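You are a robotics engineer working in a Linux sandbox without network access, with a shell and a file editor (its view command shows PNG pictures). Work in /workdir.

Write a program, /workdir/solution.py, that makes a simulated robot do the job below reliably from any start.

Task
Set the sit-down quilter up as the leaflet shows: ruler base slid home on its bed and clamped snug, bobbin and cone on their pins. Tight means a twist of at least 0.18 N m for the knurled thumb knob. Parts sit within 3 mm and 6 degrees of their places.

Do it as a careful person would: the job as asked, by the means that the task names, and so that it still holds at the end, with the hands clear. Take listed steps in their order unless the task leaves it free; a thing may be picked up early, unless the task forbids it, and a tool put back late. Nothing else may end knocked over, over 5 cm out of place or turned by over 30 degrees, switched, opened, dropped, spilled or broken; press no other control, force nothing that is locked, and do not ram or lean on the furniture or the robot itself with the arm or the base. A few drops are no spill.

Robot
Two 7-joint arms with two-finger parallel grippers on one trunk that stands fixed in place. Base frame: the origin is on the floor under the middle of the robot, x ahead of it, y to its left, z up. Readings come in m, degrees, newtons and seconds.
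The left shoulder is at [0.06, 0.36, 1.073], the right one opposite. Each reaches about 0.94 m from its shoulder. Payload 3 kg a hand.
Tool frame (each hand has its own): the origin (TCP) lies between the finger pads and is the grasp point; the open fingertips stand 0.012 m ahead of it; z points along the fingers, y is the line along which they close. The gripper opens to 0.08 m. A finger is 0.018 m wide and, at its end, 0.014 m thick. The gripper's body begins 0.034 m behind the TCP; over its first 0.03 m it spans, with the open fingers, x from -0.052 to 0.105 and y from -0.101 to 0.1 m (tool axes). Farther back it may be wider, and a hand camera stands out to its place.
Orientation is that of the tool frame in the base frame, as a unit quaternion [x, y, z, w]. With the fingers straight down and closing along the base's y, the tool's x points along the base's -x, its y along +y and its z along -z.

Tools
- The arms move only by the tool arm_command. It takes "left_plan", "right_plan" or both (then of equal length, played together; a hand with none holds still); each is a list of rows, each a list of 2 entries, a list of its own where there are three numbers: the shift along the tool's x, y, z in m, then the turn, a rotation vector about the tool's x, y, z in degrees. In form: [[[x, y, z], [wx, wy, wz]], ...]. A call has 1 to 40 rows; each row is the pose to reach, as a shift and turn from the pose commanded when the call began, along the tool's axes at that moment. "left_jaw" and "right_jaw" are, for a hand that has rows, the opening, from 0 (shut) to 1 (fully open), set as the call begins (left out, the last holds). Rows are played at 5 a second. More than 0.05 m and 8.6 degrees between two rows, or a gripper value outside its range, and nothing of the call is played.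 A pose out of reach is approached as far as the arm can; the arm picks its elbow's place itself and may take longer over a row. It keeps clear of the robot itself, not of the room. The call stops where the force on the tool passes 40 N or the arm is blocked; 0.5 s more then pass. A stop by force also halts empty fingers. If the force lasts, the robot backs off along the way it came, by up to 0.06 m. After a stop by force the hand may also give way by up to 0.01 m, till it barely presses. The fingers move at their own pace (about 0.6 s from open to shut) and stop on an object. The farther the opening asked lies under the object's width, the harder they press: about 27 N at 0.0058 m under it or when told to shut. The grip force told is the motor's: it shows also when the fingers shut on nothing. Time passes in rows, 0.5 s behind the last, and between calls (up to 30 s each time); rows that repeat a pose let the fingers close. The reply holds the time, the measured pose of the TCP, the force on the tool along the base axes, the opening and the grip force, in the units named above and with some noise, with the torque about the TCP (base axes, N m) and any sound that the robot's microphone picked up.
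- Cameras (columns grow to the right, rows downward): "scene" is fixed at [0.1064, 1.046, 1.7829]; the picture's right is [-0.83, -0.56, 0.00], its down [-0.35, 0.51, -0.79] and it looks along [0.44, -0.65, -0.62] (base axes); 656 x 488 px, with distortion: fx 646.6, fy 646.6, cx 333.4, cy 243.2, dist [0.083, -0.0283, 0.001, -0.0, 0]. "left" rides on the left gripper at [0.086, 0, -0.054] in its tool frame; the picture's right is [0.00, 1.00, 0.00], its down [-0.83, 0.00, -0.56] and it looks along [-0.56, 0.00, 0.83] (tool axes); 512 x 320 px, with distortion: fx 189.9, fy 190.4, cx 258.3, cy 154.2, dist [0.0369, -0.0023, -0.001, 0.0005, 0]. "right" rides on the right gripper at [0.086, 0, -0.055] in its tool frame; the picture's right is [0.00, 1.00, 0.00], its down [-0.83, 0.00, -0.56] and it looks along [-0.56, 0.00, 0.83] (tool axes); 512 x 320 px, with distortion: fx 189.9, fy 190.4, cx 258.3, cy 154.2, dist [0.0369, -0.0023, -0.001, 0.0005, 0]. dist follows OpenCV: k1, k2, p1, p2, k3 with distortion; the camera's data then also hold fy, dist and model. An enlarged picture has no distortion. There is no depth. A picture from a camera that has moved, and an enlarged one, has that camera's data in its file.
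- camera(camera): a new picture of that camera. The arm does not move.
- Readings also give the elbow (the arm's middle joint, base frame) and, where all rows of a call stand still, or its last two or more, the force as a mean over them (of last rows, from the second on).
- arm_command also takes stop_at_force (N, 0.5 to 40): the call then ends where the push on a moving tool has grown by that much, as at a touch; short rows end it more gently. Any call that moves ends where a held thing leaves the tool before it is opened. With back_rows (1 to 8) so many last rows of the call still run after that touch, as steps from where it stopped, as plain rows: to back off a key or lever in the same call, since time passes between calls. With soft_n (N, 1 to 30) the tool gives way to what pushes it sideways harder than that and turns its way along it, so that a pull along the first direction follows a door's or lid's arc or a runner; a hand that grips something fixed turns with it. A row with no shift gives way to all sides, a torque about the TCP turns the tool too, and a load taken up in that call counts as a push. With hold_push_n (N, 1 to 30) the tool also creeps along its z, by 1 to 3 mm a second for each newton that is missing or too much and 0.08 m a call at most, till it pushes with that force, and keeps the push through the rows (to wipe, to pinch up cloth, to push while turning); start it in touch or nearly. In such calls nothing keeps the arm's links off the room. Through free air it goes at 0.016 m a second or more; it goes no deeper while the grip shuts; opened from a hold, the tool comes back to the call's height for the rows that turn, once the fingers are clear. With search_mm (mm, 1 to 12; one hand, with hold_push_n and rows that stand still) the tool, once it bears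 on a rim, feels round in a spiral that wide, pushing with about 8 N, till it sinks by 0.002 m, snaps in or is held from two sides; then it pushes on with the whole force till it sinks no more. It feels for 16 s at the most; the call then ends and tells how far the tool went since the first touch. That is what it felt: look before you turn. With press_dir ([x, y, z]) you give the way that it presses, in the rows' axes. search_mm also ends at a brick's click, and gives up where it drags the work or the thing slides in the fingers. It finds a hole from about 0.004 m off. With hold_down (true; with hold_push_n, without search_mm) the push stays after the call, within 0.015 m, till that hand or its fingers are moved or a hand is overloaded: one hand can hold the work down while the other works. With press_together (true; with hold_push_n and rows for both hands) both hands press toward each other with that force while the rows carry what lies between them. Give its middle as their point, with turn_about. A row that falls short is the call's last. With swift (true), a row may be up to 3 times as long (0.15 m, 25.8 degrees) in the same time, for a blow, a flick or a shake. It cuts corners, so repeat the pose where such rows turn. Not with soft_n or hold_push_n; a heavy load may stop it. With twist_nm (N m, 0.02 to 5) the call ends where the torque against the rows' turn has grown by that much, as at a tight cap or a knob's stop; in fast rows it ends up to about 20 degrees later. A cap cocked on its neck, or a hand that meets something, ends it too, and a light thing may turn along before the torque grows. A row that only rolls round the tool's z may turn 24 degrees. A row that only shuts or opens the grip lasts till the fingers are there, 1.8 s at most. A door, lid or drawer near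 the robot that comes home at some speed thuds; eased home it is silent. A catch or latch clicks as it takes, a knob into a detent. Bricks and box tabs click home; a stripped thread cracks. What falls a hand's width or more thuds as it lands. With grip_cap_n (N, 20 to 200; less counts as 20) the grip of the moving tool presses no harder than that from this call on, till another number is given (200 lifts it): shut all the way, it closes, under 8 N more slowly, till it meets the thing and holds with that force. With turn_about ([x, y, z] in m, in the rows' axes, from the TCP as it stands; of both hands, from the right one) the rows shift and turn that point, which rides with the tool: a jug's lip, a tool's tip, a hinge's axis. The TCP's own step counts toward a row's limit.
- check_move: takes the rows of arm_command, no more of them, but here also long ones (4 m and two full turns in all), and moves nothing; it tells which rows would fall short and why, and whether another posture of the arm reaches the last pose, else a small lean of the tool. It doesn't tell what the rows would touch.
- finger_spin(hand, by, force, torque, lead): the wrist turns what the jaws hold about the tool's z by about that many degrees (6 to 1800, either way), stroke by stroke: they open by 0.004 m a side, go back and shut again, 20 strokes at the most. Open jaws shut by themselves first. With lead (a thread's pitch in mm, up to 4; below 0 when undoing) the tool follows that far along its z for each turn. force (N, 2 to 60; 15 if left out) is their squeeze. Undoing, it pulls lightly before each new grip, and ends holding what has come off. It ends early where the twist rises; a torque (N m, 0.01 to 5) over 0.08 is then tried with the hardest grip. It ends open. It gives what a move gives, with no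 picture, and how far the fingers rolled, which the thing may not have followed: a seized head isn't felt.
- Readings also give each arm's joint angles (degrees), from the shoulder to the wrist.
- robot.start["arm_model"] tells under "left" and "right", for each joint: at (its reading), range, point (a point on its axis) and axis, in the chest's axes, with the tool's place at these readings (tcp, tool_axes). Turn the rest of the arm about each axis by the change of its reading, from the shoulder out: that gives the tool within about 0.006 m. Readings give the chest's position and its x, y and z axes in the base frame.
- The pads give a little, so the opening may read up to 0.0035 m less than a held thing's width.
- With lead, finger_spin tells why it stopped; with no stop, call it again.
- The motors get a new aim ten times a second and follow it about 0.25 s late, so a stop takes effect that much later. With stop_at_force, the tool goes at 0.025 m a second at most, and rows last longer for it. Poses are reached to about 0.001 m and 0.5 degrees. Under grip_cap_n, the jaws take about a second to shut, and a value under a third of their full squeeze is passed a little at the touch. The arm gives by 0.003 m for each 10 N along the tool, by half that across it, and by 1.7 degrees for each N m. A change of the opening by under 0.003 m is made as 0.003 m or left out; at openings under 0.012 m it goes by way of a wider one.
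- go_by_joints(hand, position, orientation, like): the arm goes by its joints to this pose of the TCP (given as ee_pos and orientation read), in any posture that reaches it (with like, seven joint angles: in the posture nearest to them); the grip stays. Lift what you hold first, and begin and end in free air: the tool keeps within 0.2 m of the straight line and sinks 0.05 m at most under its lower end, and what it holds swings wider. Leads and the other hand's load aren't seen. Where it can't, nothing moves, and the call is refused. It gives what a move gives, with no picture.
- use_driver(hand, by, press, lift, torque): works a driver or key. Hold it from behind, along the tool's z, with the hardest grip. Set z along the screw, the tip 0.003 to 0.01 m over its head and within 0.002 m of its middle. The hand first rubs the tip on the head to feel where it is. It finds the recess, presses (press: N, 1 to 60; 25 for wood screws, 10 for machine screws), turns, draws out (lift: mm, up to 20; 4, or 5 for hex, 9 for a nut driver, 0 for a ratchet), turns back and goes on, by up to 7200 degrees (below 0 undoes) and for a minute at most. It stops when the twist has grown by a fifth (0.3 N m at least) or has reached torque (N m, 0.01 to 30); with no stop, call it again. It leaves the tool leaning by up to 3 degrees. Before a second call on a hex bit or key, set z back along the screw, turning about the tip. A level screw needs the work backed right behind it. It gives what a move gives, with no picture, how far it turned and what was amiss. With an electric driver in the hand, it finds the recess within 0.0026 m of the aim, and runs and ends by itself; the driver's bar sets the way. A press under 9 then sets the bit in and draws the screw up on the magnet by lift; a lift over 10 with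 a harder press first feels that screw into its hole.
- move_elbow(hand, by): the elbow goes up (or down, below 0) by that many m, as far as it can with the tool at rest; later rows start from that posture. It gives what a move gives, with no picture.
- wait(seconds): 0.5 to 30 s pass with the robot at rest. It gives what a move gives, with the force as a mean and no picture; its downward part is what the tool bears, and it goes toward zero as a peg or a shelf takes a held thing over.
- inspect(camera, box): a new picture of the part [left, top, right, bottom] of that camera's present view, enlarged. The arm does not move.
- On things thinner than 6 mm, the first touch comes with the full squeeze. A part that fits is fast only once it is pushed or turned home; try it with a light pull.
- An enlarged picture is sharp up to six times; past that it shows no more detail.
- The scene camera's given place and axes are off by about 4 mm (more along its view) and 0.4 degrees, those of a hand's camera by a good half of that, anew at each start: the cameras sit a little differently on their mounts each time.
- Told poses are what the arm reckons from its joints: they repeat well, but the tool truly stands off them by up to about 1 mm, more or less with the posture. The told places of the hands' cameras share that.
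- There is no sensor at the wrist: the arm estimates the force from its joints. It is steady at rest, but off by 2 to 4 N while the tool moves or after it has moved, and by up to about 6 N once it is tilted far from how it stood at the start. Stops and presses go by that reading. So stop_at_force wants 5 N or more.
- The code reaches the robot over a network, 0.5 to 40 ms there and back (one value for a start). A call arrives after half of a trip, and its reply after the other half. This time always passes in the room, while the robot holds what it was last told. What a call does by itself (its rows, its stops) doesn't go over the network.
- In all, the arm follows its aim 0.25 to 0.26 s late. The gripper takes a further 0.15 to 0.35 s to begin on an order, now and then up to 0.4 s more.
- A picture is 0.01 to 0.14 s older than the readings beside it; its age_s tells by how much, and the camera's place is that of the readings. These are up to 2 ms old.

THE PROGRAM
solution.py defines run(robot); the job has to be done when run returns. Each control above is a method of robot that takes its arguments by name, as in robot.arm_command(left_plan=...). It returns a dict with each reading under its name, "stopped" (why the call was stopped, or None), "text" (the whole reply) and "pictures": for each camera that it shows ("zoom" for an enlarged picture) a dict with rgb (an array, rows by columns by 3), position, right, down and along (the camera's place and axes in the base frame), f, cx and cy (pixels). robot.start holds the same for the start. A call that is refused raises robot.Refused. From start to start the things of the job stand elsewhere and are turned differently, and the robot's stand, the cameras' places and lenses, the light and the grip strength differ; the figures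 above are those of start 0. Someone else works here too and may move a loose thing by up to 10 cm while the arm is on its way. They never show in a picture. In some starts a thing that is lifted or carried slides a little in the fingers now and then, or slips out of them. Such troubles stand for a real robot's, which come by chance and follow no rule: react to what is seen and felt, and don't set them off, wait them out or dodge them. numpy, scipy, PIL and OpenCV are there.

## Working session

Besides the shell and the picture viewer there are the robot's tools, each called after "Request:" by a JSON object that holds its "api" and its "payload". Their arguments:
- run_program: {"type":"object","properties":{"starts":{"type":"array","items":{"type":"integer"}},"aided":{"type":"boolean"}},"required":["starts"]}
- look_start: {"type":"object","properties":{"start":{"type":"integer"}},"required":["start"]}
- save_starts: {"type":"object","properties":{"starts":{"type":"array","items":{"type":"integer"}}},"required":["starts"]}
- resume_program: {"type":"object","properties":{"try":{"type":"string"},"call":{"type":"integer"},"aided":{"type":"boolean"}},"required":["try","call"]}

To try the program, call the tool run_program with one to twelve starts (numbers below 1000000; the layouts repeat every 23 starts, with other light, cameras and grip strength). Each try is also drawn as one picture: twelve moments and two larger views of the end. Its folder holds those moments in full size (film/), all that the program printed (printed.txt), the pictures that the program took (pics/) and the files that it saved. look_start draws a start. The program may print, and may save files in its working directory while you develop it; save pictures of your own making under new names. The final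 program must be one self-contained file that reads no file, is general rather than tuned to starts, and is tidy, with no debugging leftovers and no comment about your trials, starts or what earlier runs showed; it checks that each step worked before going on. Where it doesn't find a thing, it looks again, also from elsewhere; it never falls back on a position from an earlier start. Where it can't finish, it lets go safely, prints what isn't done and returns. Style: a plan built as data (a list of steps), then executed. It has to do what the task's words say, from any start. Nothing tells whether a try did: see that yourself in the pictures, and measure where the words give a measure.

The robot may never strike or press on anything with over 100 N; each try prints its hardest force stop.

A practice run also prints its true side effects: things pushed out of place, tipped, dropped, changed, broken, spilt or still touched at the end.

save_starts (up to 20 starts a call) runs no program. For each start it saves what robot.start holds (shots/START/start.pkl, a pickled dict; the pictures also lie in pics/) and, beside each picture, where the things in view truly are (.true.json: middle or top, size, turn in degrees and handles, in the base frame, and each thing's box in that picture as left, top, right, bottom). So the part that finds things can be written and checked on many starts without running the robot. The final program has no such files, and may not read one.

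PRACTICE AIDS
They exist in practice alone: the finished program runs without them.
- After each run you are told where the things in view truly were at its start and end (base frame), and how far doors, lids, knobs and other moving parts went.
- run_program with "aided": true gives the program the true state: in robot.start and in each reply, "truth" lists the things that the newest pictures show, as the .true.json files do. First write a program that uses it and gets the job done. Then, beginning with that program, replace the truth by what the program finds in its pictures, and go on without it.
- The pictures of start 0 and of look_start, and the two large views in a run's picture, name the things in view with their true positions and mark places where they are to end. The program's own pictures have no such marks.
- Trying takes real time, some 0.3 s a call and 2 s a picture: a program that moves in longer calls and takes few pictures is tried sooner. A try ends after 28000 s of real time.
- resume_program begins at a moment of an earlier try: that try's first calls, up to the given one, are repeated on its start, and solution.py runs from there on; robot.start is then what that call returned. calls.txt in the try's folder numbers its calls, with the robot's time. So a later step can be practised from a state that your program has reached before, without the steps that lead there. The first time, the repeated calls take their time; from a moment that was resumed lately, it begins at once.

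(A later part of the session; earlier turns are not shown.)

```bash
cd /workdir/dev; cat d_model.py g_bench.py f_find.py
```

```text
# ---------------------------------------------------------------- what the things look like

TABLE = 0.74

# The machine: origin on the table under the middle of the bed's free end, x to the back, y off that end.
BED_TOP, BED_HALF = 0.14, 0.04
BOBBIN_SEAT, CONE_SEAT = vec(-0.1545, -0.269, 0.033), vec(-0.149, -0.354, 0.0215)
BOBBIN_PIN_LENGTH, CONE_PIN_LENGTH = 0.017, 0.06
BED = Block((-BED_HALF, -0.28, 0.089), (BED_HALF, 0, BED_TOP))
UPPER_WORKS = [Block((-0.046, -0.378, 0), (0.046, -0.272, 0.28)),
               Block((-0.033, -0.395, 0.235), (0.033, -0.09, 0.32)),
               Block((-0.036, -0.1, 0.21), (0.036, -0.025, 0.32)),
               Block((-0.05, -0.15, 0.26), (0, -0.115, 0.3)),
               Block((-0.009, -0.08, 0.155), (0.009, -0.05, 0.21))]
FOOT_PLATES = [(-0.06, -0.396, 0.06, -0.09), (-0.209, -0.396, -0.06, -0.232)]
PINS = [post(0.009, -0.015, BOBBIN_PIN_LENGTH, shift(*BOBBIN_SEAT)), post(0.007, 0, CONE_PIN_LENGTH, shift(*CONE_SEAT))]
MACHINE_BLOCKS = [BED, *UPPER_WORKS] + [Block((*p[:2], 0), (*p[2:], 0.018)) for p in FOOT_PLATES]
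FOOT = Outline([prism(rounded(rectangle(*p), 0.004), 0, 0.017) for p in FOOT_PLATES], dark, [BED, *UPPER_WORKS])
NEEDLE_RIM = [(-0.0284, -0.0886), (0.0284, -0.0886), (0.0284, -0.0388), (0.0242, -0.0346), (-0.0242, -0.0346),
              (-0.0284, -0.0388)]
NEEDLE_PLATE, NEEDLE_TOP = (Outline([prism(NEEDLE_RIM, BED_TOP + bottom, BED_TOP + 0.0058)], dark, UPPER_WORKS)
                            for bottom in (0, 0.0057))
CONE_PIN = [Outline([round_solid(0.0298, -0.004, 0) + CONE_SEAT, round_solid(0.006, 0, 0.055) + CONE_SEAT], None)]
BOBBIN_PIN = [Outline([round_solid(0.009, bottom, 0) + BOBBIN_SEAT], None,
                      [post(0.003, 0.0002, BOBBIN_PIN_LENGTH, shift(*BOBBIN_SEAT))]) for bottom in (-0.015, -0.0001)]

TABLE_FRONT, TABLE_END = -0.265, 0.45
TABLE_EDGE = Lines([[(TABLE_FRONT, -0.3, 0), (TABLE_FRONT, 0.42, 0), -X]], bright)
TABLE_TOP = Block((TABLE_FRONT, -1.5, -0.04), (0.4, TABLE_END, 0))
TABLE_FRAME = Block((TABLE_FRONT + 0.03, -1.5, -0.14), (0.4, TABLE_END, -0.04))
REGULATOR = [Block((-0.01, -1.3, 0), (0.4, -0.6, 0.07)), Block((-0.22, -1.3, 0), (0, -0.6, 0.014))]

# The leaflet: origin in the middle of its lower edge. Unless it is made out, all room that it may take is kept clear.
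LEAFLET_FACE = turn(Y, 29) @ aimed((0, 0, 0), X, Y)
LEAFLET = Block((-0.212, 0, -0.003), (0.212, 0.302, 0.12), 0, LEAFLET_FACE)
LEAFLET_ROOM = Block((-0.29, 0, 0), (0.29, 0.34, 0.2), 0, shift(0.08, 0.16) @ LEAFLET_FACE)
LEAFLET_MARKS = [Outline([apply(LEAFLET_FACE, prism(rectangle(*patch), 0, 0.0001)) for patch in patches], tint)
                 for tint, patches in ((None, [(-0.211, 0, 0.211, 0.299)]), (dark, [
                     (-0.188, 0.28, 0.199, 0.293), (-0.188, 0.009, -0.153, 0.045), (-0.153, 0.199, -0.134, 0.227),
                     (0.013, 0.052, 0.035, 0.072), (-0.12, 0.047, -0.103, 0.064), (0.158, 0.23, 0.178, 0.25)]))]

# The ruler base: origin on the plate's underside at the end of its slot, with the machine's axes when it is on.
PLATE, SLOT_HALF = 0.006, 0.029
FRONT, BACK, OPEN_END, SHUT_END = -0.075, 0.105, -0.14, 0.09
STUD, GUIDE = vec(-0.0808, -0.0552, -0.068), vec(-0.065, -0.0372, -0.068)
BRACKET = [Block((0.04, -0.086, 0), (0.058, 0.002, -0.004)), Block((0.04, -0.086, 0), (0.045, 0.002, -0.062)),
           Block((0.04, -0.075, 0), (0.045, -0.022, -0.082)), Block((0.028, -0.112, -0.052), (0.046, -0.08, -0.062))]
RODS = Block(STUD + (0, -0.007, -0.007), (0.04, GUIDE[1] + 0.004, STUD[2] + 0.007))
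PLATE_RIM = rounded([(FRONT, OPEN_END), (-0.0345, OPEN_END), (-SLOT_HALF, -0.1275), (-SLOT_HALF, 0), (SLOT_HALF, 0),
                     (SLOT_HALF, -0.1275), (0.0345, OPEN_END), (BACK, OPEN_END), (BACK, SHUT_END), (FRONT, SHUT_END)],
                    [0.016, 0, 0, 0, 0, 0, 0, 0.016, 0.016, 0.016])
PLATE_UNDERSIDE = Outline([prism(PLATE_RIM, 0, 0.0003)], cream, [RODS, *BRACKET])
PLATE_TOP = Outline([prism(PLATE_RIM, 0, PLATE)], cream, keep=lambda points: points[:, 2] > PLATE - 1e-4)
PLATE_BLOCKS = [Block((FRONT, OPEN_END, 0), (BACK, SHUT_END, PLATE))]


def rod(tip, radius, start, end, end_radius=None):
    """A round solid along x, from start to end behind a rod's tip."""
    return round_solid(radius, start, end, end_radius)[..., [2, 0, 1]] + tip


ROD_ENDS = [Outline([rod(STUD, 0.0029, 0, 0.0015, 0.0034), rod(STUD, 0.004, 0.003, 0.04), rod(STUD, 0.0061, 0.04, 0.05),
                     rod(GUIDE, 0.0017, 0, 0.002, 0.003), rod(GUIDE, 0.003, 0.002, 0.04)], None, PLATE_BLOCKS,
                    lambda points: points[:, 0] < -0.034),
            Outline([rod(STUD, 0.0029, 0, 0.0001), rod(GUIDE, 0.0017, 0, 0.0001)], None, PLATE_BLOCKS)]


def discs(spots, z, tint, hiders=()):
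    return Outline([round_solid(r, z - 0.0001, z + 0.0001, at=(x, y)) for x, y, r in spots], tint, hiders)


class Part:
    """A loose thing.

    Its features are outlines to look for and its blocks the room it takes. Each of its stances lists
    the poses in which it rests on one side. Its twins are poses with the same outline, which only its
    marks tell apart.
    """

    def __init__(self, name, features, blocks, stances, middle, radius, marks=(), twins=(), turned=True, sure=0.55):
        self.name, self.features, self.blocks, self.stances = name, features, blocks, stances
        self.middle, self.radius, self.marks, self.twins = vec(*middle), radius, list(marks), list(twins)
        self.turned, self.sure = turned, sure
        self.corners = np.vstack([block.points() for block in blocks])

    def centre(self, pose):
        return apply(pose, self.middle)


def all_round(rest, last=360, step=10):
    return [turn(Z, yaw) @ rest for yaw in range(0, last, step)]


UPRIGHT = [np.eye(4)]


BASE = Part("ruler base", [PLATE_UNDERSIDE], PLATE_BLOCKS + BRACKET + [RODS],
            [all_round(shift(-0.015, -0.025, PLATE) @ turn(X, 180), step=8)], (0.015, -0.025, 0), 0.14, turned=False)

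# The jaw: origin in the middle of the face marked OUT, y toward its top.
JAW_THICK, JAW_HOLES = 0.01, [(0.002, -0.025, 0.0045), (-0.016, -0.025, 0.0036)]
JAW_FLIP = shift(z=-JAW_THICK) @ turn(Y, 180)
JAW_STANDING = shift(0, -0.005, 0.038) @ turn(X, 90)
JAW_CORE = Block((-0.026, -0.038, -0.0095), (0.026, 0.038, -0.0005))
JAW = Part("clamp jaw", [Outline([prism(rectangle(-0.026, -0.038, 0.026, 0.038), -JAW_THICK, 0)], blue)],
           [Block((-0.026, -0.038, -JAW_THICK), (0.026, 0.038, 0))],
           [all_round(rest, 180) for rest in (shift(z=JAW_THICK), JAW_STANDING, shift(0, -0.005, 0.026) @ aimed((0, 0, 0), -Y, Z))],
           (0, 0, -0.005), 0.04, [discs(JAW_HOLES, z, unblue, [JAW_CORE]) for z in (0, -JAW_THICK)],
           [turn(Z, 180), JAW_FLIP, JAW_FLIP @ turn(Z, 180)], turned=False)

# The turned parts: origin in the middle of the face that they stand on.
WASHER_THICK, KNOB_HEAD, KNOB_LENGTH, BOBBIN_HEIGHT = 0.0049, 0.0202, 0.048, 0.011
KNOB_LYING, CONE_LYING = shift(-0.02, 0, 0.0137) @ turn(Y, 90), shift(-0.048, 0, 0.0245) @ turn(Y, 93.5)
WASHER = Part("washer", [Outline([round_solid(0.0109, 0, WASHER_THICK)], yellow)], [post(0.0109, 0, WASHER_THICK)],
              [UPRIGHT], (0, 0, 0.0025), 0.011)
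KNOB = Part("knob", [Outline([round_solid(0.0137, 0, KNOB_HEAD), round_solid(0.0075, KNOB_HEAD, KNOB_LENGTH)], None),
                     discs([(0, 0, 0.00415)], KNOB_LENGTH, dark, [post(0.006, 0, KNOB_LENGTH - 0.0005)])],
            [post(0.014, 0, KNOB_HEAD), post(0.008, 0, KNOB_LENGTH)], [UPRIGHT, all_round(KNOB_LYING)],
            (0, 0, 0.02), 0.022, sure=0.45)
BOBBIN = Part("bobbin", [Outline([round_solid(0.0125, 0, 0.0009), round_solid(0.0045, 0.0009, 0.0101),
                                  round_solid(0.0125, 0.0101, BOBBIN_HEIGHT)], brass)],
              [post(0.0125, 0, BOBBIN_HEIGHT)], [UPRIGHT, all_round(shift(-0.0055, 0, 0.0125) @ turn(Y, 90), 180)],
              (0, 0, 0.0055), 0.013, twins=[shift(z=BOBBIN_HEIGHT) @ turn(X, 180)])
CONE = Part("cone", [Outline([round_solid(0.0235, 0.0088, 0.0868, 0.019)], purple)],
            [post(0.0245, 0, 0.05), post(0.0215, 0, 0.087), post(0.011, 0, 0.1)], [UPRIGHT, all_round(CONE_LYING)],
            (0, 0, 0.048), 0.035)

# The board that the clamp's parts are laid out on: origin under the jaw, by which it is found.
BOARD_TOP, RISER_TOP = 0.008, 0.016
WASHER_PLACE, KNOB_PLACE = shift(0.067), shift(0.119)
RISERS = [Block((-0.02, -0.03, 0), (0.02, 0.03, RISER_TOP)), post(0.009, 0, RISER_TOP, WASHER_PLACE),
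          post(0.003, 0, 0.0215, WASHER_PLACE)]
BOARD = Part("parts board", [Outline([JAW.features[0].solids[0] + (RISER_TOP + JAW_THICK) * Z], blue)],
             [Block((-0.04, -0.04, 0), (0.141, 0.04, BOARD_TOP))], [all_round(np.eye(4), 180)], (0, 0, 0.021), 0.04,
             [Outline([prism(rectangle(-0.04, -0.04, 0.141, 0.04), 0, BOARD_TOP)], brassy),
              Outline([apply(WASHER_PLACE, round_solid(0.0109, RISER_TOP, RISER_TOP + WASHER_THICK))], yellow)],
             [turn(Z, 180)], turned=False)
LOOSE = [BASE, JAW, WASHER, KNOB, BOBBIN, CONE]
NAMES = tuple(part.name for part in LOOSE)


def underside(part, pose):
    return min(block.at(pose).bottom for block in part.blocks)


# ---------------------------------------------------------------- the bench: what lies where

DOWN = aimed((0, 0, 0), -Z, -X)
# Where a camera stands and what it looks at to search the table (the machine's frame).
VANTAGES = [((-0.27, 0.02, 0.36), (-0.13, 0.02, 0)), ((-0.27, -0.42, 0.36), (-0.1, -0.42, 0)),
            ((0.04, 0.16, 0.34), (0.07, -0.04, 0)), ((0.04, -0.54, 0.34), (0.07, -0.36, 0)),
            ((-0.2, 0.26, 0.38), (-0.05, 0.26, 0)), ((-0.27, -0.16, 0.2), (-0.05, -0.14, 0)),
            ((0.11, -0.2, 0.47), (0.11, -0.18, 0))]

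# Ways round the machine's ends, before its bed and past its pins.
DETOURS = [[(0.08, -0.52, 0), (-0.15, -0.52, 0)], [(0.04, 0.19, 0), (-0.18, 0.17, 0)], [(-0.19, -0.1, 0)],
           [(-0.105, -0.25, 0), (-0.105, -0.41, 0)], [(-0.19, -0.22, 0), (-0.19, -0.41, 0)]]


class Bench:
    """The two hands, the machine and the loose things as they were last seen."""

    def __init__(self, robot):
        self.room, readings = Room(), dict(robot.start)
        self.hands = self.left, self.right = [Hand(robot, side, self.room, readings) for side in ("left", "right")]
        self.left.other, self.right.other = self.right, self.left
        self.machine, self.table_front = None, None
        self.poses, self.views = {}, []

    def note(self, part, pose):
        self.poses[part] = pose
        self.room.things[part.name] = [block.at(pose) for block in part.blocks]

    def forget(self, part):
        self.room.things.pop(part.name, None)

    def locate(self, part):
        if part.name not in self.room.things:
            self.find(part)

    def hiders(self, *skip):
        return self.room.blocks(("table", "stand", "risers", "parts board") + skip)

    def on_machine(self, pose):
        return inv(self.machine) @ pose

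    def nearest_hands(self, point):
        return sorted(self.hands, key=lambda hand: norm(hand.kin.shoulder[:3, 3] - point))

    def stand_by(self, hand):
        rest = moved(DOWN, (0.45, 0.52 * hand.kin.outward, 1.14))
        if apart(hand.pose, rest)[0] > 0.05:
            hand.travel([rest], WIDE_OPEN)

    def face(self, hand, point, eyes):
        """Brings a hand's camera to the first of the places from where it can well look at the point."""
        options = []
        for rank, eye in enumerate(eyes):
            for roll in (0, 35, -35, 70, -70, 110, -110, 180):
                tool = aimed(eye, point - eye, np.cross(X + Z, point - eye)) @ turn(Z, roll) @ inv(NOMINAL_MOUNT)
                options.append((tool, 0.05 * rank + abs(roll) / 900))
        tool = hand.best_pose(options)
        if tool is not None:
            hand.travel([tool], WIDE_OPEN)
        return tool is not None

    def find_machine(self):
        """Looks down on the table from both sides and finds the machine and the table's edge."""
        for x, middle in ((0.62, 0.03), (0.68, 0.2), (0.68, -0.15)):
            for hand in self.nearest_hands(vec(0, middle * 10, 1)):
                hand.travel([moved(DOWN, (x, middle + 0.25 * hand.kin.outward, 1.14))], WIDE_OPEN)
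                if hand.mount is NOMINAL_MOUNT:
                    hand.calibrate()
            self.views = self.left.panorama() + self.right.panorama()
            rests = [on_plane(x + 0.18, middle + 0.12, TABLE, yaw) for yaw in range(-12, 13, 3)]
            _, pose = scan([FOOT, NEEDLE_PLATE], self.views[::3], rests,
                           grid((-0.15, 0.15, 0.008), (-0.28, 0.25, 0.008), (0, 0, 1)), 0.006)
            pose, share = fit([FOOT, NEEDLE_PLATE, *CONE_PIN], pose, self.views, level(0.02, 0, 4), 0.008)
            if share > 0.45:
                self.place_machine(pose)
                edge, _ = fit([TABLE_EDGE], pose, self.views, vec(0.02, 0, 0, 0, 0, 0), 0.012)
                self.table_front = TABLE_FRONT + self.on_machine(edge)[0, 3]
                self.room.table_front = edge[0, 3] + TABLE_FRONT
                return self.find_leaflet()
        raise Trouble("the machine is not in sight")

    def place_machine(self, pose):
        self.machine = pose
        self.room.things["machine"] = [block.at(pose) for block in MACHINE_BLOCKS]
        self.room.things["pins"] = [block.at(pose) for block in PINS]
        self.room.things["table"] = [block.at(pose) for block in (TABLE_TOP, TABLE_FRAME)]
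        self.room.things["regulator"] = [block.at(pose) for block in REGULATOR]
        self.room.detours = [list(apply(pose, points)) for points in DETOURS]

    def find_leaflet(self):
        views, hiders = self.views[:1], self.hiders("leaflet")
        rests = [self.machine @ on_plane(0.15, 0.15, 0, yaw) for yaw in range(-26, 27, 2)]
        _, pose = scan(LEAFLET_MARKS, views, rests, grid((-0.09, 0.06, 0.006), (-0.1, 0.12, 0.006), (0, 0, 1)), 0.005, hiders)
        pose, share = fit(LEAFLET_MARKS, pose, views, level(0.01, 0, 3), 0.008, hiders)
        print("  leaflet", round(share, 2), self.on_machine(pose)[:2, 3], round(yaw_of(pose)))  # dev
        self.room.things["leaflet"] = [LEAFLET.at(pose) if share > 0.45 else LEAFLET_ROOM.at(self.machine)]
        return pose  # dev

    def could_rest(self, part, pose):
        """Whether a part would lie on something at a pose, and not within it."""
        middle, bottom = part.centre(pose), underside(part, pose)
        lower = self.room.supports(middle, NAMES, -0.002)
        return (all(block.distance(middle) > 0 for block in self.hiders(part.name))
                and (part in (BASE, BOARD) or max(lower, default=TABLE) < bottom + 0.003))

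    def match(self, part, views, spot):
        """The part's pose if the views show it near the spot. Only a part that was seen before may have toppled."""
        heights = [TABLE] if part in (BASE, BOARD) else self.room.supports(spot, NAMES, 0.015)
        hiders, best = self.hiders(part.name), (part.sure, None)
        stances = part.stances if part in self.poses else part.stances[:1]
        for view, stance, height in itertools.product(sharpest(views, spot, hiders), stances, heights):
            certainty, pose = match(part, stance, view, spot, height, hiders)
            print("    match", part.name, np.round(spot, 3), height, round(certainty, 2))  # dev
            if certainty > best[0] and self.could_rest(part, pose):
                best = certainty, pose
        return best[1]

    def search(self, part, views, hand=None):
        """Notes the part where the views show it; a hand's camera, if given, enlarges each likely spot."""
        xs, ys = np.meshgrid(np.arange(-0.26, 0.17, 0.004), np.arange(-0.6, 0.44, 0.004))
        spots = apply(self.machine, np.stack([xs, ys, 0 * xs + 0.006 + part.centre(part.stances[0][0])[2]], -1))
        likely = likely_spots(part, views, spots, self.hiders(part.name), 5)
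        if part is BASE:
            likely = list(spots[-35:60:-35, 12:-20:32].reshape(-1, 3))
        if part is KNOB and BOARD in self.poses and KNOB not in self.poses:
            likely = [apply(self.poses[BOARD] @ KNOB_PLACE, 0.028 * Z)] + likely
        for spot in ([part.centre(self.poses[part])] if part in self.poses else []) + likely:
            pose = self.match(part, [hand.look(spot, 3 * part.radius)] if hand and part is not BASE else views, spot)
            if pose is not None:
                self.note(part, pose)
                return True
        return False

    def find(self, part):
        """Looks for a part from one vantage after another, those near its last place first."""
        self.forget(part)
        vantages = [apply(self.machine, pair) for pair in VANTAGES]
        if part in self.poses:
            vantages.sort(key=lambda pair: norm(pair[1] - self.poses[part][:3, 3]))
        for eye, point in vantages:
            eyes = [eye + offset for offset in (0 * X, 0.05 * Z, -0.05 * X, 0.1 * Z - 0.08 * X)]
            for hand in self.nearest_hands(eye):
                self.stand_by(hand.other)
                if self.face(hand, point, eyes):
                    if self.search(part, [hand.look(point, 1), hand.look(point, 0.15)], hand):
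                        return
                    break
        raise Trouble(f"the {part.name} is not to be seen")

    def take_stock(self):
        """Finds the machine and every loose thing."""
        self.find_machine()
        if not self.search(BOARD, self.views):
            self.find(BOARD)
        self.room.things["risers"] = [block.at(self.poses[BOARD]) for block in RISERS]
        for part in [part for part in (JAW, BASE, CONE, WASHER, KNOB, BOBBIN) if not self.search(part, self.views)]:
            self.find(part)


# ---------------------------------------------------------------- finding things

def likely_spots(part, views, spots, hiders, count):
    """Where, on a grid (rows, columns, 3) of spots, the pictures show a patch of the part's tint and size."""
    tint, cell = part.features[0].tint, norm(spots[0, 0] - spots[0, 1])
    best = np.zeros(spots.shape[:2])
    for view in views:
        seen = view.shows(spots, hiders)
        if seen.any():
            strength = view.sample(tint or busy, 0.7, view.project(spots))
            patch, around = (ndimage.gaussian_filter(strength * seen, k * part.radius / cell)
                             / (ndimage.gaussian_filter(1.0 * seen, k * part.radius / cell) + 1e-6) for k in (0.4, 1.2))
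            best = np.maximum(best, seen * (patch - np.maximum(around, np.median(strength[seen]))))
    peaks = np.argwhere((best == ndimage.maximum_filter(best, int(1.5 * part.radius / cell))) & (best > 0.004))
    return [spots[tuple(peak)] for peak in sorted(peaks, key=lambda peak: -best[tuple(peak)])[:count]]


def sharpest(views, point, hiders):
    """The views that show a point best, one for each place of a camera."""
    chosen = []
    for view in sorted(views, key=lambda view: norm(view.eye - point) / view.f):
        if view.shows(point, hiders, 12) and all(norm(view.eye - other.eye) > 0.01 for other in chosen):
            chosen.append(view)
    return chosen


def evidence(features, pose, views, width, hiders=()):
    """How well (up to 1) the tints inside and outside of the outlines agree with the pose."""
    return scan(features, views, [pose], np.zeros((1, 3)), width, hiders)[0]


def match(part, stance, view, spot, height, hiders):
    """The part's best pose of a stance, at a height and near the spot, as (certainty, pose)."""
    spread, step = 0.5 * part.radius + 0.006, 0.0015 + 0.045 * part.radius
    offsets = grid((-spread, spread, step), (-spread, spread, step), (0, 0, 1))
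    features = part.features if stance is UPRIGHT else part.features[:1]
    z = height + part.centre(stance[0])[2]
    x, y, _ = view.eye + (spot - view.eye) * (z - view.eye[2]) / (spot[2] - view.eye[2])
    score, pose = scan(features, [view], [shift(x, y, height) @ rest for rest in stance], offsets, 0.75 * step, hiders)
    if score < 0.2:
        return 0.0, None
    pose, share = fit(features, pose, [view], level(0.01, 0.0002, 6 if len(stance) > 1 else 0), 1.2 * step, hiders)
    pose = max([pose] + [pose @ twin for twin in part.twins],
               key=lambda pose: evidence(part.marks, pose, [view], 0.002, hiders))
    tints = min(evidence([feature], pose, [view], 0.6 * step, hiders) for feature in features)
    in_sight = len(visible_edges(features[0], pose, view, 2, hiders)[0]) / max(len(features[0].edges(pose, view, 2)[0]), 1)
    return share * tints * min(in_sight / 0.6, 1), pose
```

```bash
cd /workdir/dev; cat e_move.py
```

```text
# ---------------------------------------------------------------- moving

NOMINAL_MOUNT = aimed((0.0856, 0, -0.0547), vec(-0.5624, 0, 0.8269), Y)
PADS = Lines([line for s in (-1, 1) for line in (
    [(0.0087, s * 0.04932, -0.0041), (0.0087, s * 0.04932, 0.0059), (0, s, 0)],
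    [(0.006, s * 0.04782, -0.0059), (-0.008, s * 0.04782, -0.0059), (0, s, 0)],
    [(0.0077, s * 0.041, 0.0103), (0.0077, s * 0.0475, 0.0103), (0, 0, 1)],
    [(-0.0089, s * 0.042, -0.0052), (-0.0089, s * 0.0475, -0.0052), (0, 0, -1)])], dark)
CAMERA = Block((0.02, -0.022, -0.1), (0.112, 0.022, -0.04))
WIDE_OPEN = 0.08


class Trouble(Exception):
    """A step did not work out."""


class Room:
    """The blocks that the arms must keep clear of, by the name of their thing."""

    def __init__(self):
        self.things = {"stand": [Block((-0.3, -0.6, 0), (0.21, 0.6, TABLE))]
                       + [post(0.09, TABLE, 0.9, shift(0.05, y)) for y in (-0.36, 0.36)],
                       "table": [Block((0.45, -2, TABLE - 0.04), (1.3, 2, TABLE))]}
        self.table_front, self.detours = None, []

    def blocks(self, skip=(), above=0.0):
        return [block for name, blocks in self.things.items() if name not in skip
                for block in blocks if block.top > above]

    def clearance(self, centres, radii, skip=(), above=0.0):
        """The least distance of balls (..., k, 3) from the things."""
        least = np.full(centres.shape[:-2], 1.0)
        low, high = (end(centres.reshape(-1, 3), 0) for end in (np.min, np.max))
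        for block in self.blocks(skip, above):
            if block.distance((low + high) / 2) - norm(high - low) / 2 < 0.1:
                least = np.minimum(least, (block.distance(centres) - radii).min(-1))
        return least

    def hand_room(self, poses, opening, skip=(), floor=0.0, near=()):
        """A hand's clearance; its fingers may come close to a floor of the given height and to the things named near."""
        balls = hand_balls(opening)
        body, fingers = balls[balls[:, 2] < -0.03], balls[balls[:, 2] >= -0.03]
        least = np.minimum(self.clearance(placed(poses, body), body[:, 3], skip),
                           self.clearance(placed(poses, fingers), fingers[:, 3], skip + near, floor + 0.001))
        corners = np.array([(x, y, 0.012) for x in (-0.009, 0.009) for y in (-opening / 2 - 0.014, opening / 2 + 0.014)])
        return np.where(placed(poses, corners)[..., 2].min(-1) > floor, least, -1)

    def ways(self, a, b, opening, load, skip):
        """A few clear ways for a hand with a load, as (cost, poses). Low and short ones come first."""
        def room(poses):
            return np.minimum(self.hand_room(poses, opening, skip), self.clearance(placed(poses, load), 0, skip))

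        def clear(poses):
            return np.all(room(poses) >= needed(np.array(poses)[:, :3, 3]))

        needed, count = allowance([a[:3, 3], b[:3, 3]], room([a, b]), 0.1, 0.013), 0
        tracks = [np.array([a[:3, 3], *detour, b[:3, 3]]) * (1, 1, 0)
                  for detour in [[]] + self.detours + [detour[::-1] for detour in self.detours]]
        lengths = [norm(np.diff(track, axis=0), axis=1).sum() for track in tracks]
        queue = [(0.7 * length + 0.1 * (turning != (0, 1)) + 0.3 * long_way, 0.0, index, turning, long_way)
                 for index, length in enumerate(lengths) if length < lengths[0] + 0.45
                 for turning in ((0, 1), (0, 0), (1, 1)) for long_way in (False, True)]
        heapq.heapify(queue)
        shapes = {}
        while queue and count < 5:
            cost, rise, index, *style = heapq.heappop(queue)
            if not rise:
                shapes[index, tuple(style)] = swept(a, b, tracks[index], *style)
            across = [moved(pose, (min(a[2, 3], b[2, 3]) + rise) * Z) for pose in shapes[index, tuple(style)]]
            more = 0.015 + 0.2 * rise
            if clear(across[::3]):
                way = [a, *between(a, across[0], 0.06, 90)[:-1], *across, *between(across[-1], b, 0.06, 90)]
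                if clear(along(way)):
                    yield cost, way
                    count, more = count + 1, more + 0.05
            if rise + more < 0.35:
                heapq.heappush(queue, (cost + 4 * more, rise + more, index, *style))

    def supports(self, spot, skip, within):
        """The heights of the low, flat tops under a spot or within a distance of it."""
        return sorted({round(block.top, 4) for block in self.blocks(skip, TABLE - 0.001)
                       if block.top < TABLE + 0.02 and block.distance(vec(*spot[:2], block.top - 0.003)) < within})


def allowance(ends, rooms, growth, ample):
    """The clearance that is asked for on a way: ample, but near its ends little more than there is at them."""
    return lambda places: np.minimum(ample, (0.85 * rooms - 0.002 + growth * norm(places[:, None] - ends, axis=-1)).min(1))


def along(path):
    """The poses of a path, and two more between each pair of them."""
    return [path[0]] + [moved(a @ turn(rotation_to(a, b), k), k * (b[:3, 3] - a[:3, 3]))
                        for a, b in zip(path, path[1:]) for k in (1 / 3, 2 / 3, 1)]


def placed(poses, balls):
    """The centres (..., k, 3) of balls that ride on each of the poses."""
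    poses = np.asarray(poses)
    return np.einsum("...ij,kj->...ki", poses[..., :3, :3], balls[:, :3]) + poses[..., None, :3, 3]


class Hand:
    """One arm with its gripper and camera."""

    def __init__(self, robot, side, room, readings):
        self.robot, self.side, self.room, self.readings = robot, side, room, readings
        self.kin = Kinematics(robot.start, side)
        self.lens = robot.start["pictures"][side]
        self.mount = NOMINAL_MOUNT
        self.bias = (camera_pose(self.lens) @ inv(NOMINAL_MOUNT))[:3, 3] - self.pose[:3, 3]
        self.aim = self.pose
        self.part, self.seat, self.width, self.trail = None, None, None, []
        self.other = None
        self.random = np.random.default_rng(0)

    # Readings

    def read(self, name):
        return np.array(self.readings[f"{self.side}_{name}"], float)

    @property
    def pose(self):
        return frame(Rotation.from_quat(self.read("orientation")).as_matrix(), self.read("ee_pos"))

    @property
    def joints(self):
        return self.read("joint angles")

    @property
    def gap(self):
        return float(self.read("finger_gap"))

    @property
    def load(self):
        """The pose of the part that the hand holds."""
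        return self.pose @ self.seat

    @property
    def holding(self):
        return self.part is not None and self.gap > self.width - 0.004

    def call(self, control, **arguments):
        try:
            reply = getattr(self.robot, control)(**arguments)
        except self.robot.Refused as refusal:
            raise Trouble(f"{control} was refused: {refusal}") from refusal
        self.readings.update(reply)
        return reply

    # Looking

    def look(self, point, radius):
        """An enlarged view of the surroundings of a point."""
        local = apply(inv(self.pose @ self.mount), point)
        middle = self.lens["f"] * local[:2] / max(local[2], 0.02) + (self.lens["cx"], self.lens["cy"])
        size = vec(*self.lens["rgb"].shape[1::-1])
        half = np.clip(self.lens["f"] * radius / max(local[2], 0.02) / size[1], 1 / 12, 0.499) * size
        middle = np.clip(middle, half, size - 1 - half)
        return self.picture(np.r_[middle - half, middle + half])

    def picture(self, box):
        picture = self.call("inspect", camera=self.side, box=[int(round(edge)) for edge in box])["pictures"]["zoom"]
        tool = moved(camera_pose(picture) @ inv(NOMINAL_MOUNT), -self.bias)
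        view = View(picture, tool @ self.mount, [block.at(tool) for block in self.finger_blocks()])
        view.tool = tool
        return view

    def panorama(self):
        """The camera's whole view, and the two halves of what lies ahead of the fingers."""
        wide, high = self.lens["rgb"].shape[1::-1]
        return [self.picture(vec(*box) * (wide, high, wide, high))
                for box in ((0, 0, 0.998, 0.997), (0.06, 0.06, 0.56, 0.56), (0.45, 0.06, 0.95, 0.56))]

    def finger_blocks(self):
        y = self.gap / 2
        return [Block((-0.05, -0.102, -0.1), (0.021, 0.102, -0.033))] + [
            Block((-wide, s * (y + inner), back), (wide, s * (y + outer), front))
            for s in (-1, 1) for wide, inner, outer, back, front in
            ((0.0098, -0.001, 0.0155, -0.008, 0.0115), (0.0112, 0.005, 0.027, -0.035, -0.006))]

    def calibrate(self):
        """Finds how the camera sits on its mount, from the open fingers' pads."""
        views = [self.look(apply(self.pose, (0, s * 0.046, 0.001)), 0.018) for s in (-1, 1)]
        tool = views[0].tool
        _, seen = scan([PADS], views, [tool], grid(*[(-0.0078, 0.0078, 0.0006)] * 3), 0.0005)
        about_camera = Lines([[*apply(inv(NOMINAL_MOUNT), line[:2]), line[2] @ NOMINAL_MOUNT[:3, :3]]
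                              for line in PADS.lines], dark)
        for view in views:
            view.hiders = []
        seen, share = fit([about_camera], seen @ NOMINAL_MOUNT, views, level(0.002, 0.002, 0.1, 0.1), 0.0008)
        if share > 0.6:
            self.mount = NOMINAL_MOUNT @ inv(seen) @ tool @ NOMINAL_MOUNT
        return share > 0.6

    # Straight moves

    def send(self, poses, opening=None, **options):
        """Plays poses as rows; tells why the call was stopped, if it was."""
        options[f"{self.side}_plan"] = [[apply(inv(self.aim), pose[:3, 3]).tolist(), rotation_to(self.aim, pose).tolist()]
                                        for pose in poses]
        if opening is not None:
            options[f"{self.side}_jaw"] = float(np.clip(opening / WIDE_OPEN, 0, 1))
        stopped = self.call("arm_command", **options)["stopped"]
        distance, degrees = apart(self.pose, poses[-1])
        followed = not stopped and distance < 0.004 and degrees < 2 and not {"hold_push_n", "soft_n"} & set(options)
        self.aim = poses[-1] if followed else self.pose
        return stopped

    def slide(self, *goals, step=0.03, degrees=7.0, rest=2, opening=None, **options):
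        """Goes straight through the goals; tells why it stopped short, if it did."""
        poses = [pose for a, b in zip((self.aim,) + goals, goals) for pose in between(a, b, step, degrees)]
        poses += poses[-1:] * rest
        for first in range(0, len(poses), 40):
            stopped = self.send(poses[first:first + 40], opening if first == 0 else None, **options)
            if stopped:
                return stopped
        return None

    def go(self, *goals, **options):
        """Goes straight through free air to the last goal."""
        stopped = self.slide(*goals, **options)
        if stopped or apart(self.pose, goals[-1])[0] > 0.006:
            raise Trouble(f"the {self.side} hand did not get through ({stopped or 'out of reach'})")

    def settle(self, goal):
        """Takes out what is left between the tool and the goal."""
        for _ in range(3):
            miss = goal[:3, 3] - self.pose[:3, 3]
            if norm(miss) < 0.0006:
                break
            self.send([moved(self.aim, 0.6 * miss)] * 3)
        self.aim = goal

    def fingers(self, opening):
        self.send([self.aim] * 6, opening)

    # Planning

    def body(self, joints):
        """Balls of the arm and a few round the hand, as centres and radii."""
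        tool = self.kin.tool(joints)
        rough = np.array([(0, -0.06, -0.06, 0.06), (0, 0.06, -0.06, 0.06), (0.07, 0, -0.06, 0.04), (0, 0, -0.13, 0.06)])
        return np.concatenate([self.kin.balls(joints), placed(tool, rough)], 1), np.r_[ARM_BALLS[:, 4], rough[:, 3]]

    def arm_room(self, joints, with_other=True):
        """The clearance of the links from the room, of the hand from its shoulder, and between the arms."""
        centres, radii = self.body(joints)
        least = self.room.clearance(centres[:, 3:len(ARM_BALLS)], radii[3:len(ARM_BALLS)])
        own = norm(centres[:, 9:, None] - np.concatenate(
            [centres[:, :2], np.tile(self.kin.shoulder[:3, 3], (len(centres), 1, 1))], 1)[:, None], axis=-1)
        least = np.minimum(least, (own - radii[9:, None] - 0.09).min((1, 2)))
        if with_other:
            others, other_radii = self.other.body(self.other.joints)
            gaps = norm(centres[:, :, None] - others[0], axis=-1) - radii[:, None] - other_radii
            least = np.minimum(least, gaps.min((1, 2)) - 0.03)
        return least

    def rate(self, starts, path, with_other=False):
        """How well (1 is ample, 0 is not at all) the path can be followed from each starting posture."""
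        poses = [path[0]] + [pose for a, b in zip(path, path[1:]) for pose in between(a, b, 0.03, 8)]
        passed = self.kin.follow(starts, poses)
        flat = passed.reshape(-1, 7)
        good = np.minimum(self.kin.margin(flat) / 15, self.arm_room(flat, with_other) / 0.03)
        good = good.reshape(passed.shape[:2]).min(1)
        jump = np.abs(np.diff(passed, axis=1, prepend=passed[:, :1])).max((1, 2))
        missed = norm(self.kin.tool(passed[:, -1])[:, :3, 3] - path[-1][:3, 3], axis=1) > 0.002
        return np.where(missed, -1, np.minimum(np.minimum(good, 2 - jump / 15), 1))

    def posture_for(self, path, with_other=False):
        """The best starting posture for a path, as (rating, joints)."""
        starts = self.kin.solutions(path[0], 4.0)
        if len(starts):
            starts = starts[self.arm_room(starts, with_other) > 0]
        if not len(starts):
            return -1.0, None
        rating = self.rate(starts, path, with_other)
        best = np.argmax(rating - norm(starts - self.joints, axis=1) / 1200)
        return rating[best], starts[best]

    def best_pose(self, options):
        """Of some (pose, cost), the one that leaves most room to hand and arm, or None."""
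        rooms = self.room.hand_room([pose for pose, _ in options], WIDE_OPEN)
        costs = [cost + apart(self.pose, pose)[1] / 1500 for pose, cost in options]
        bounds = np.minimum(rooms / 0.04, 1) - costs - (rooms < 0.012)
        best = 0.2, None
        for index in np.argsort(-bounds)[:24]:
            if bounds[index] > best[0] + 0.05:
                value = min(bounds[index], self.posture_for([options[index][0]], True)[0] - costs[index])
                best = max(best, (value, options[index][0]), key=lambda choice: choice[0])
        return best[1]

    def free(self, a, b, needed):
        """Whether the straight way in joint space keeps the needed clearance."""
        joints = np.linspace(a, b, int(np.abs(b - a).max() / 3) + 2)
        return all(np.all(self.transit_room(some) >= needed(some)) for some in (joints[[len(joints) // 2]], joints[::5], joints))

    def transit_room(self, joints):
        tool = self.kin.tool(joints)
        least = np.minimum(self.arm_room(joints), self.room.hand_room(tool, self.gap))
        if self.part:
            load = placed(tool @ self.seat, self.part.corners)
            least = np.minimum(least, self.room.clearance(load, 0))
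            x, _, z = load.mean(-2).T
            least = np.min([least, x - self.room.table_front + 0.04, TABLE + 0.5 - z], 0)
        return least

    def raised(self, joints, needed):
        """Postures (with how far they lead) that draw the tool back and up, clear of everything."""
        pose, found = self.kin.tool(joints)[0], [(0.0, joints)]
        for back, up in itertools.product((0 * X, -0.07 * pose[:3, 2], -0.06 * X, -0.14 * X), (0.02, 0.08, 0.15, 0.25, 0.35)):
            lifted = self.kin.follow(joints, between(pose, moved(pose, back + up * Z), 0.05, 8))[0, -1]
            if self.kin.margin(lifted)[0] > 3 and self.free(joints, lifted, needed):
                found.append((norm(back) + up, lifted))
        return found

    def route(self, goal):
        """Postures that lead clear of everything to the goal posture: directly, or up, across and down."""
        start = self.joints
        for growth, ample in ((0.0004, 0.03), (0.0001, 0.015)):
            needed = allowance([start, goal], self.transit_room(np.array([start, goal])), growth, ample)
            if self.free(start, goal, needed):
                return [start, goal]
            exits = [self.raised(end, needed) for end in (start, goal)]
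            for (_, a), (_, b) in sorted(itertools.product(*exits), key=lambda pair: pair[0][0] ** 2 + pair[1][0] ** 2)[:150]:
                if self.free(a, b, needed):
                    return [start, a, b, goal]
            way = self.roundabout([[[end, joints] for _, joints in found] for end, found in zip((start, goal), exits)], needed)
            if way:
                return way
        raise Trouble(f"the {self.side} arm finds no clear way")

    def roundabout(self, trees, needed):
        """A clear way between the roots of two trees of postures, grown at random toward each other, or None."""
        start, goal = (tree[0][0] for tree in trees)
        for turn_number in range(1000):
            spread = 25 + turn_number / 4
            target = np.clip(start + self.random.random() * (goal - start) + spread * self.random.normal(size=7),
                             self.kin.low + 8, self.kin.high - 8)
            grown, facing = trees[turn_number % 2], trees[1 - turn_number % 2]
            branch = min(grown, key=lambda way: norm(way[-1] - target))
            target = branch[-1] + (target - branch[-1]) * min(1, 45 / norm(target - branch[-1]))
            if not self.free(branch[-1], target, needed):
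                continue
            grown.append(branch + [target])
            meeting = min(facing, key=lambda way: norm(way[-1] - target))
            if self.free(target, meeting[-1], needed):
                way = (grown[-1] + meeting[::-1])[::1 if turn_number % 2 == 0 else -1]
                short = [way.pop(0)]
                while way:
                    last = next((i for i in range(len(way) - 1, 0, -1) if self.free(short[-1], way[i], needed)), 0)
                    short.append(way[last])
                    way = way[last + 1:]
                return short
        return None

    def hop(self, joints):
        pose = self.kin.tool(joints)[0]
        self.trail += [self.joints, joints]
        stopped = self.call("go_by_joints", hand=self.side, position=pose[:3, 3].tolist(),
                            orientation=Rotation.from_matrix(pose[:3, :3]).as_quat().tolist(),
                            like=joints.tolist())["stopped"]
        self.aim = pose if not stopped and apart(self.pose, pose)[0] < 0.004 else self.pose
        if stopped:
            raise Trouble(f"the {self.side} arm was stopped on its way ({stopped})")

    def swing(self, goal):
        """Goes by the joints to a posture, in hops that are short enough to keep to the checked way."""
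        way = self.route(goal)
        for a, b in zip(way, way[1:]):
            for joints in np.linspace(a, b, int(np.ceil(np.abs(b - a).max() / 40)) + 1)[1:]:
                self.hop(joints)

    def postures_along(self, way, then, before=None):
        """Postures that keep the tool on a way and can then follow a path, or None.

        They begin at the present posture or, to plan ahead, at any from which the path before can be followed.
        """
        def toll(good, weight):
            return weight * (1 - good) ** 2 + 1000 * (good < 0.12)

        ways, costs = self.joints[None, None], np.zeros(1)
        if before:
            starts = self.kin.solutions(before[0], 4.0)
            ways = np.stack([starts, self.kin.follow(starts, along(before))[:, -1]], 1)
            costs = toll(self.rate(starts, before), 40)
        for pose in way:
            joints = self.kin.solutions(pose, 2.5)
            if not len(joints) or costs.min() > 1000:
                return None
            good = np.minimum(np.minimum(self.kin.margin(joints) / 15, self.arm_room(joints, not before) / 0.03), 1)
            steps = norm(joints[:, None] - ways[:, -1], axis=-1)
            totals = costs + (steps / 30) ** 3 + 1000 * (steps > 75)
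            ways = np.concatenate([ways[totals.argmin(1)], joints[:, None]], 1)
            costs = totals.min(1) + toll(good, 10)
        costs += toll(self.rate(ways[:, -1], then), 40)
        return ways[costs.argmin()] if costs.min() < 1000 else None

    def hop_along(self, postures):
        """Goes through the postures; a hop that would sag is split in two."""
        for joints in postures:
            middle = (self.joints + joints) / 2
            a, sagging, b = self.kin.tool([self.joints, middle, joints])
            straight = frame(sagging[:3, :3], (a[:3, 3] + b[:3, 3]) / 2)
            if straight[2, 3] - sagging[2, 3] > 0.005:
                self.hop(self.kin.follow(middle, [straight])[0, -1])
            if np.abs(joints - self.joints).max() > 1:
                self.hop(joints)

    def carry(self, path):
        """Brings what the hand holds to the start of a path, low over the table if the arm can."""
        for _, way in self.room.ways(self.aim, path[0], self.gap, apply(self.seat, self.part.corners), ()):
            postures = self.postures_along(way[1:], path)
            if postures is not None:
                self.hop_along(postures)
                return self.go(path[0])
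        return self.travel(path)

    def just_ahead(self, path, rating, least=0.0):
        """Whether a short, straight move leads to the path, in a posture that follows it well enough."""
        distance, degrees = apart(self.pose, path[0])
        if distance > 0.2 or degrees > 30:
            return False
        passed = self.kin.follow(self.joints, between(self.pose, path[0], 0.02, 6))[0]
        room = self.transit_room(np.vstack([self.joints, passed]))
        return (room.min() >= min(0.03, 0.85 * min(room[0], max(room[-1], least)) - 0.002)
                and self.rate(self.joints, [self.pose] + path, True)[0] >= rating)

    def travel(self, path, opening=None, posture=None):
        """Brings the tool to the start of a path, in the given posture or in one that can follow all of it."""
        if opening is not None and opening < self.gap - 0.005:
            self.fingers(opening)
        if posture is None:
            rating, posture = self.posture_for(path, True)
            if rating <= 0:
                raise Trouble(f"the {self.side} arm cannot reach")
            if self.just_ahead(path, min(0.7, rating - 0.1)):
                posture = None
        if posture is not None:
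            self.swing(posture)
        self.go(path[0], opening=opening)
```

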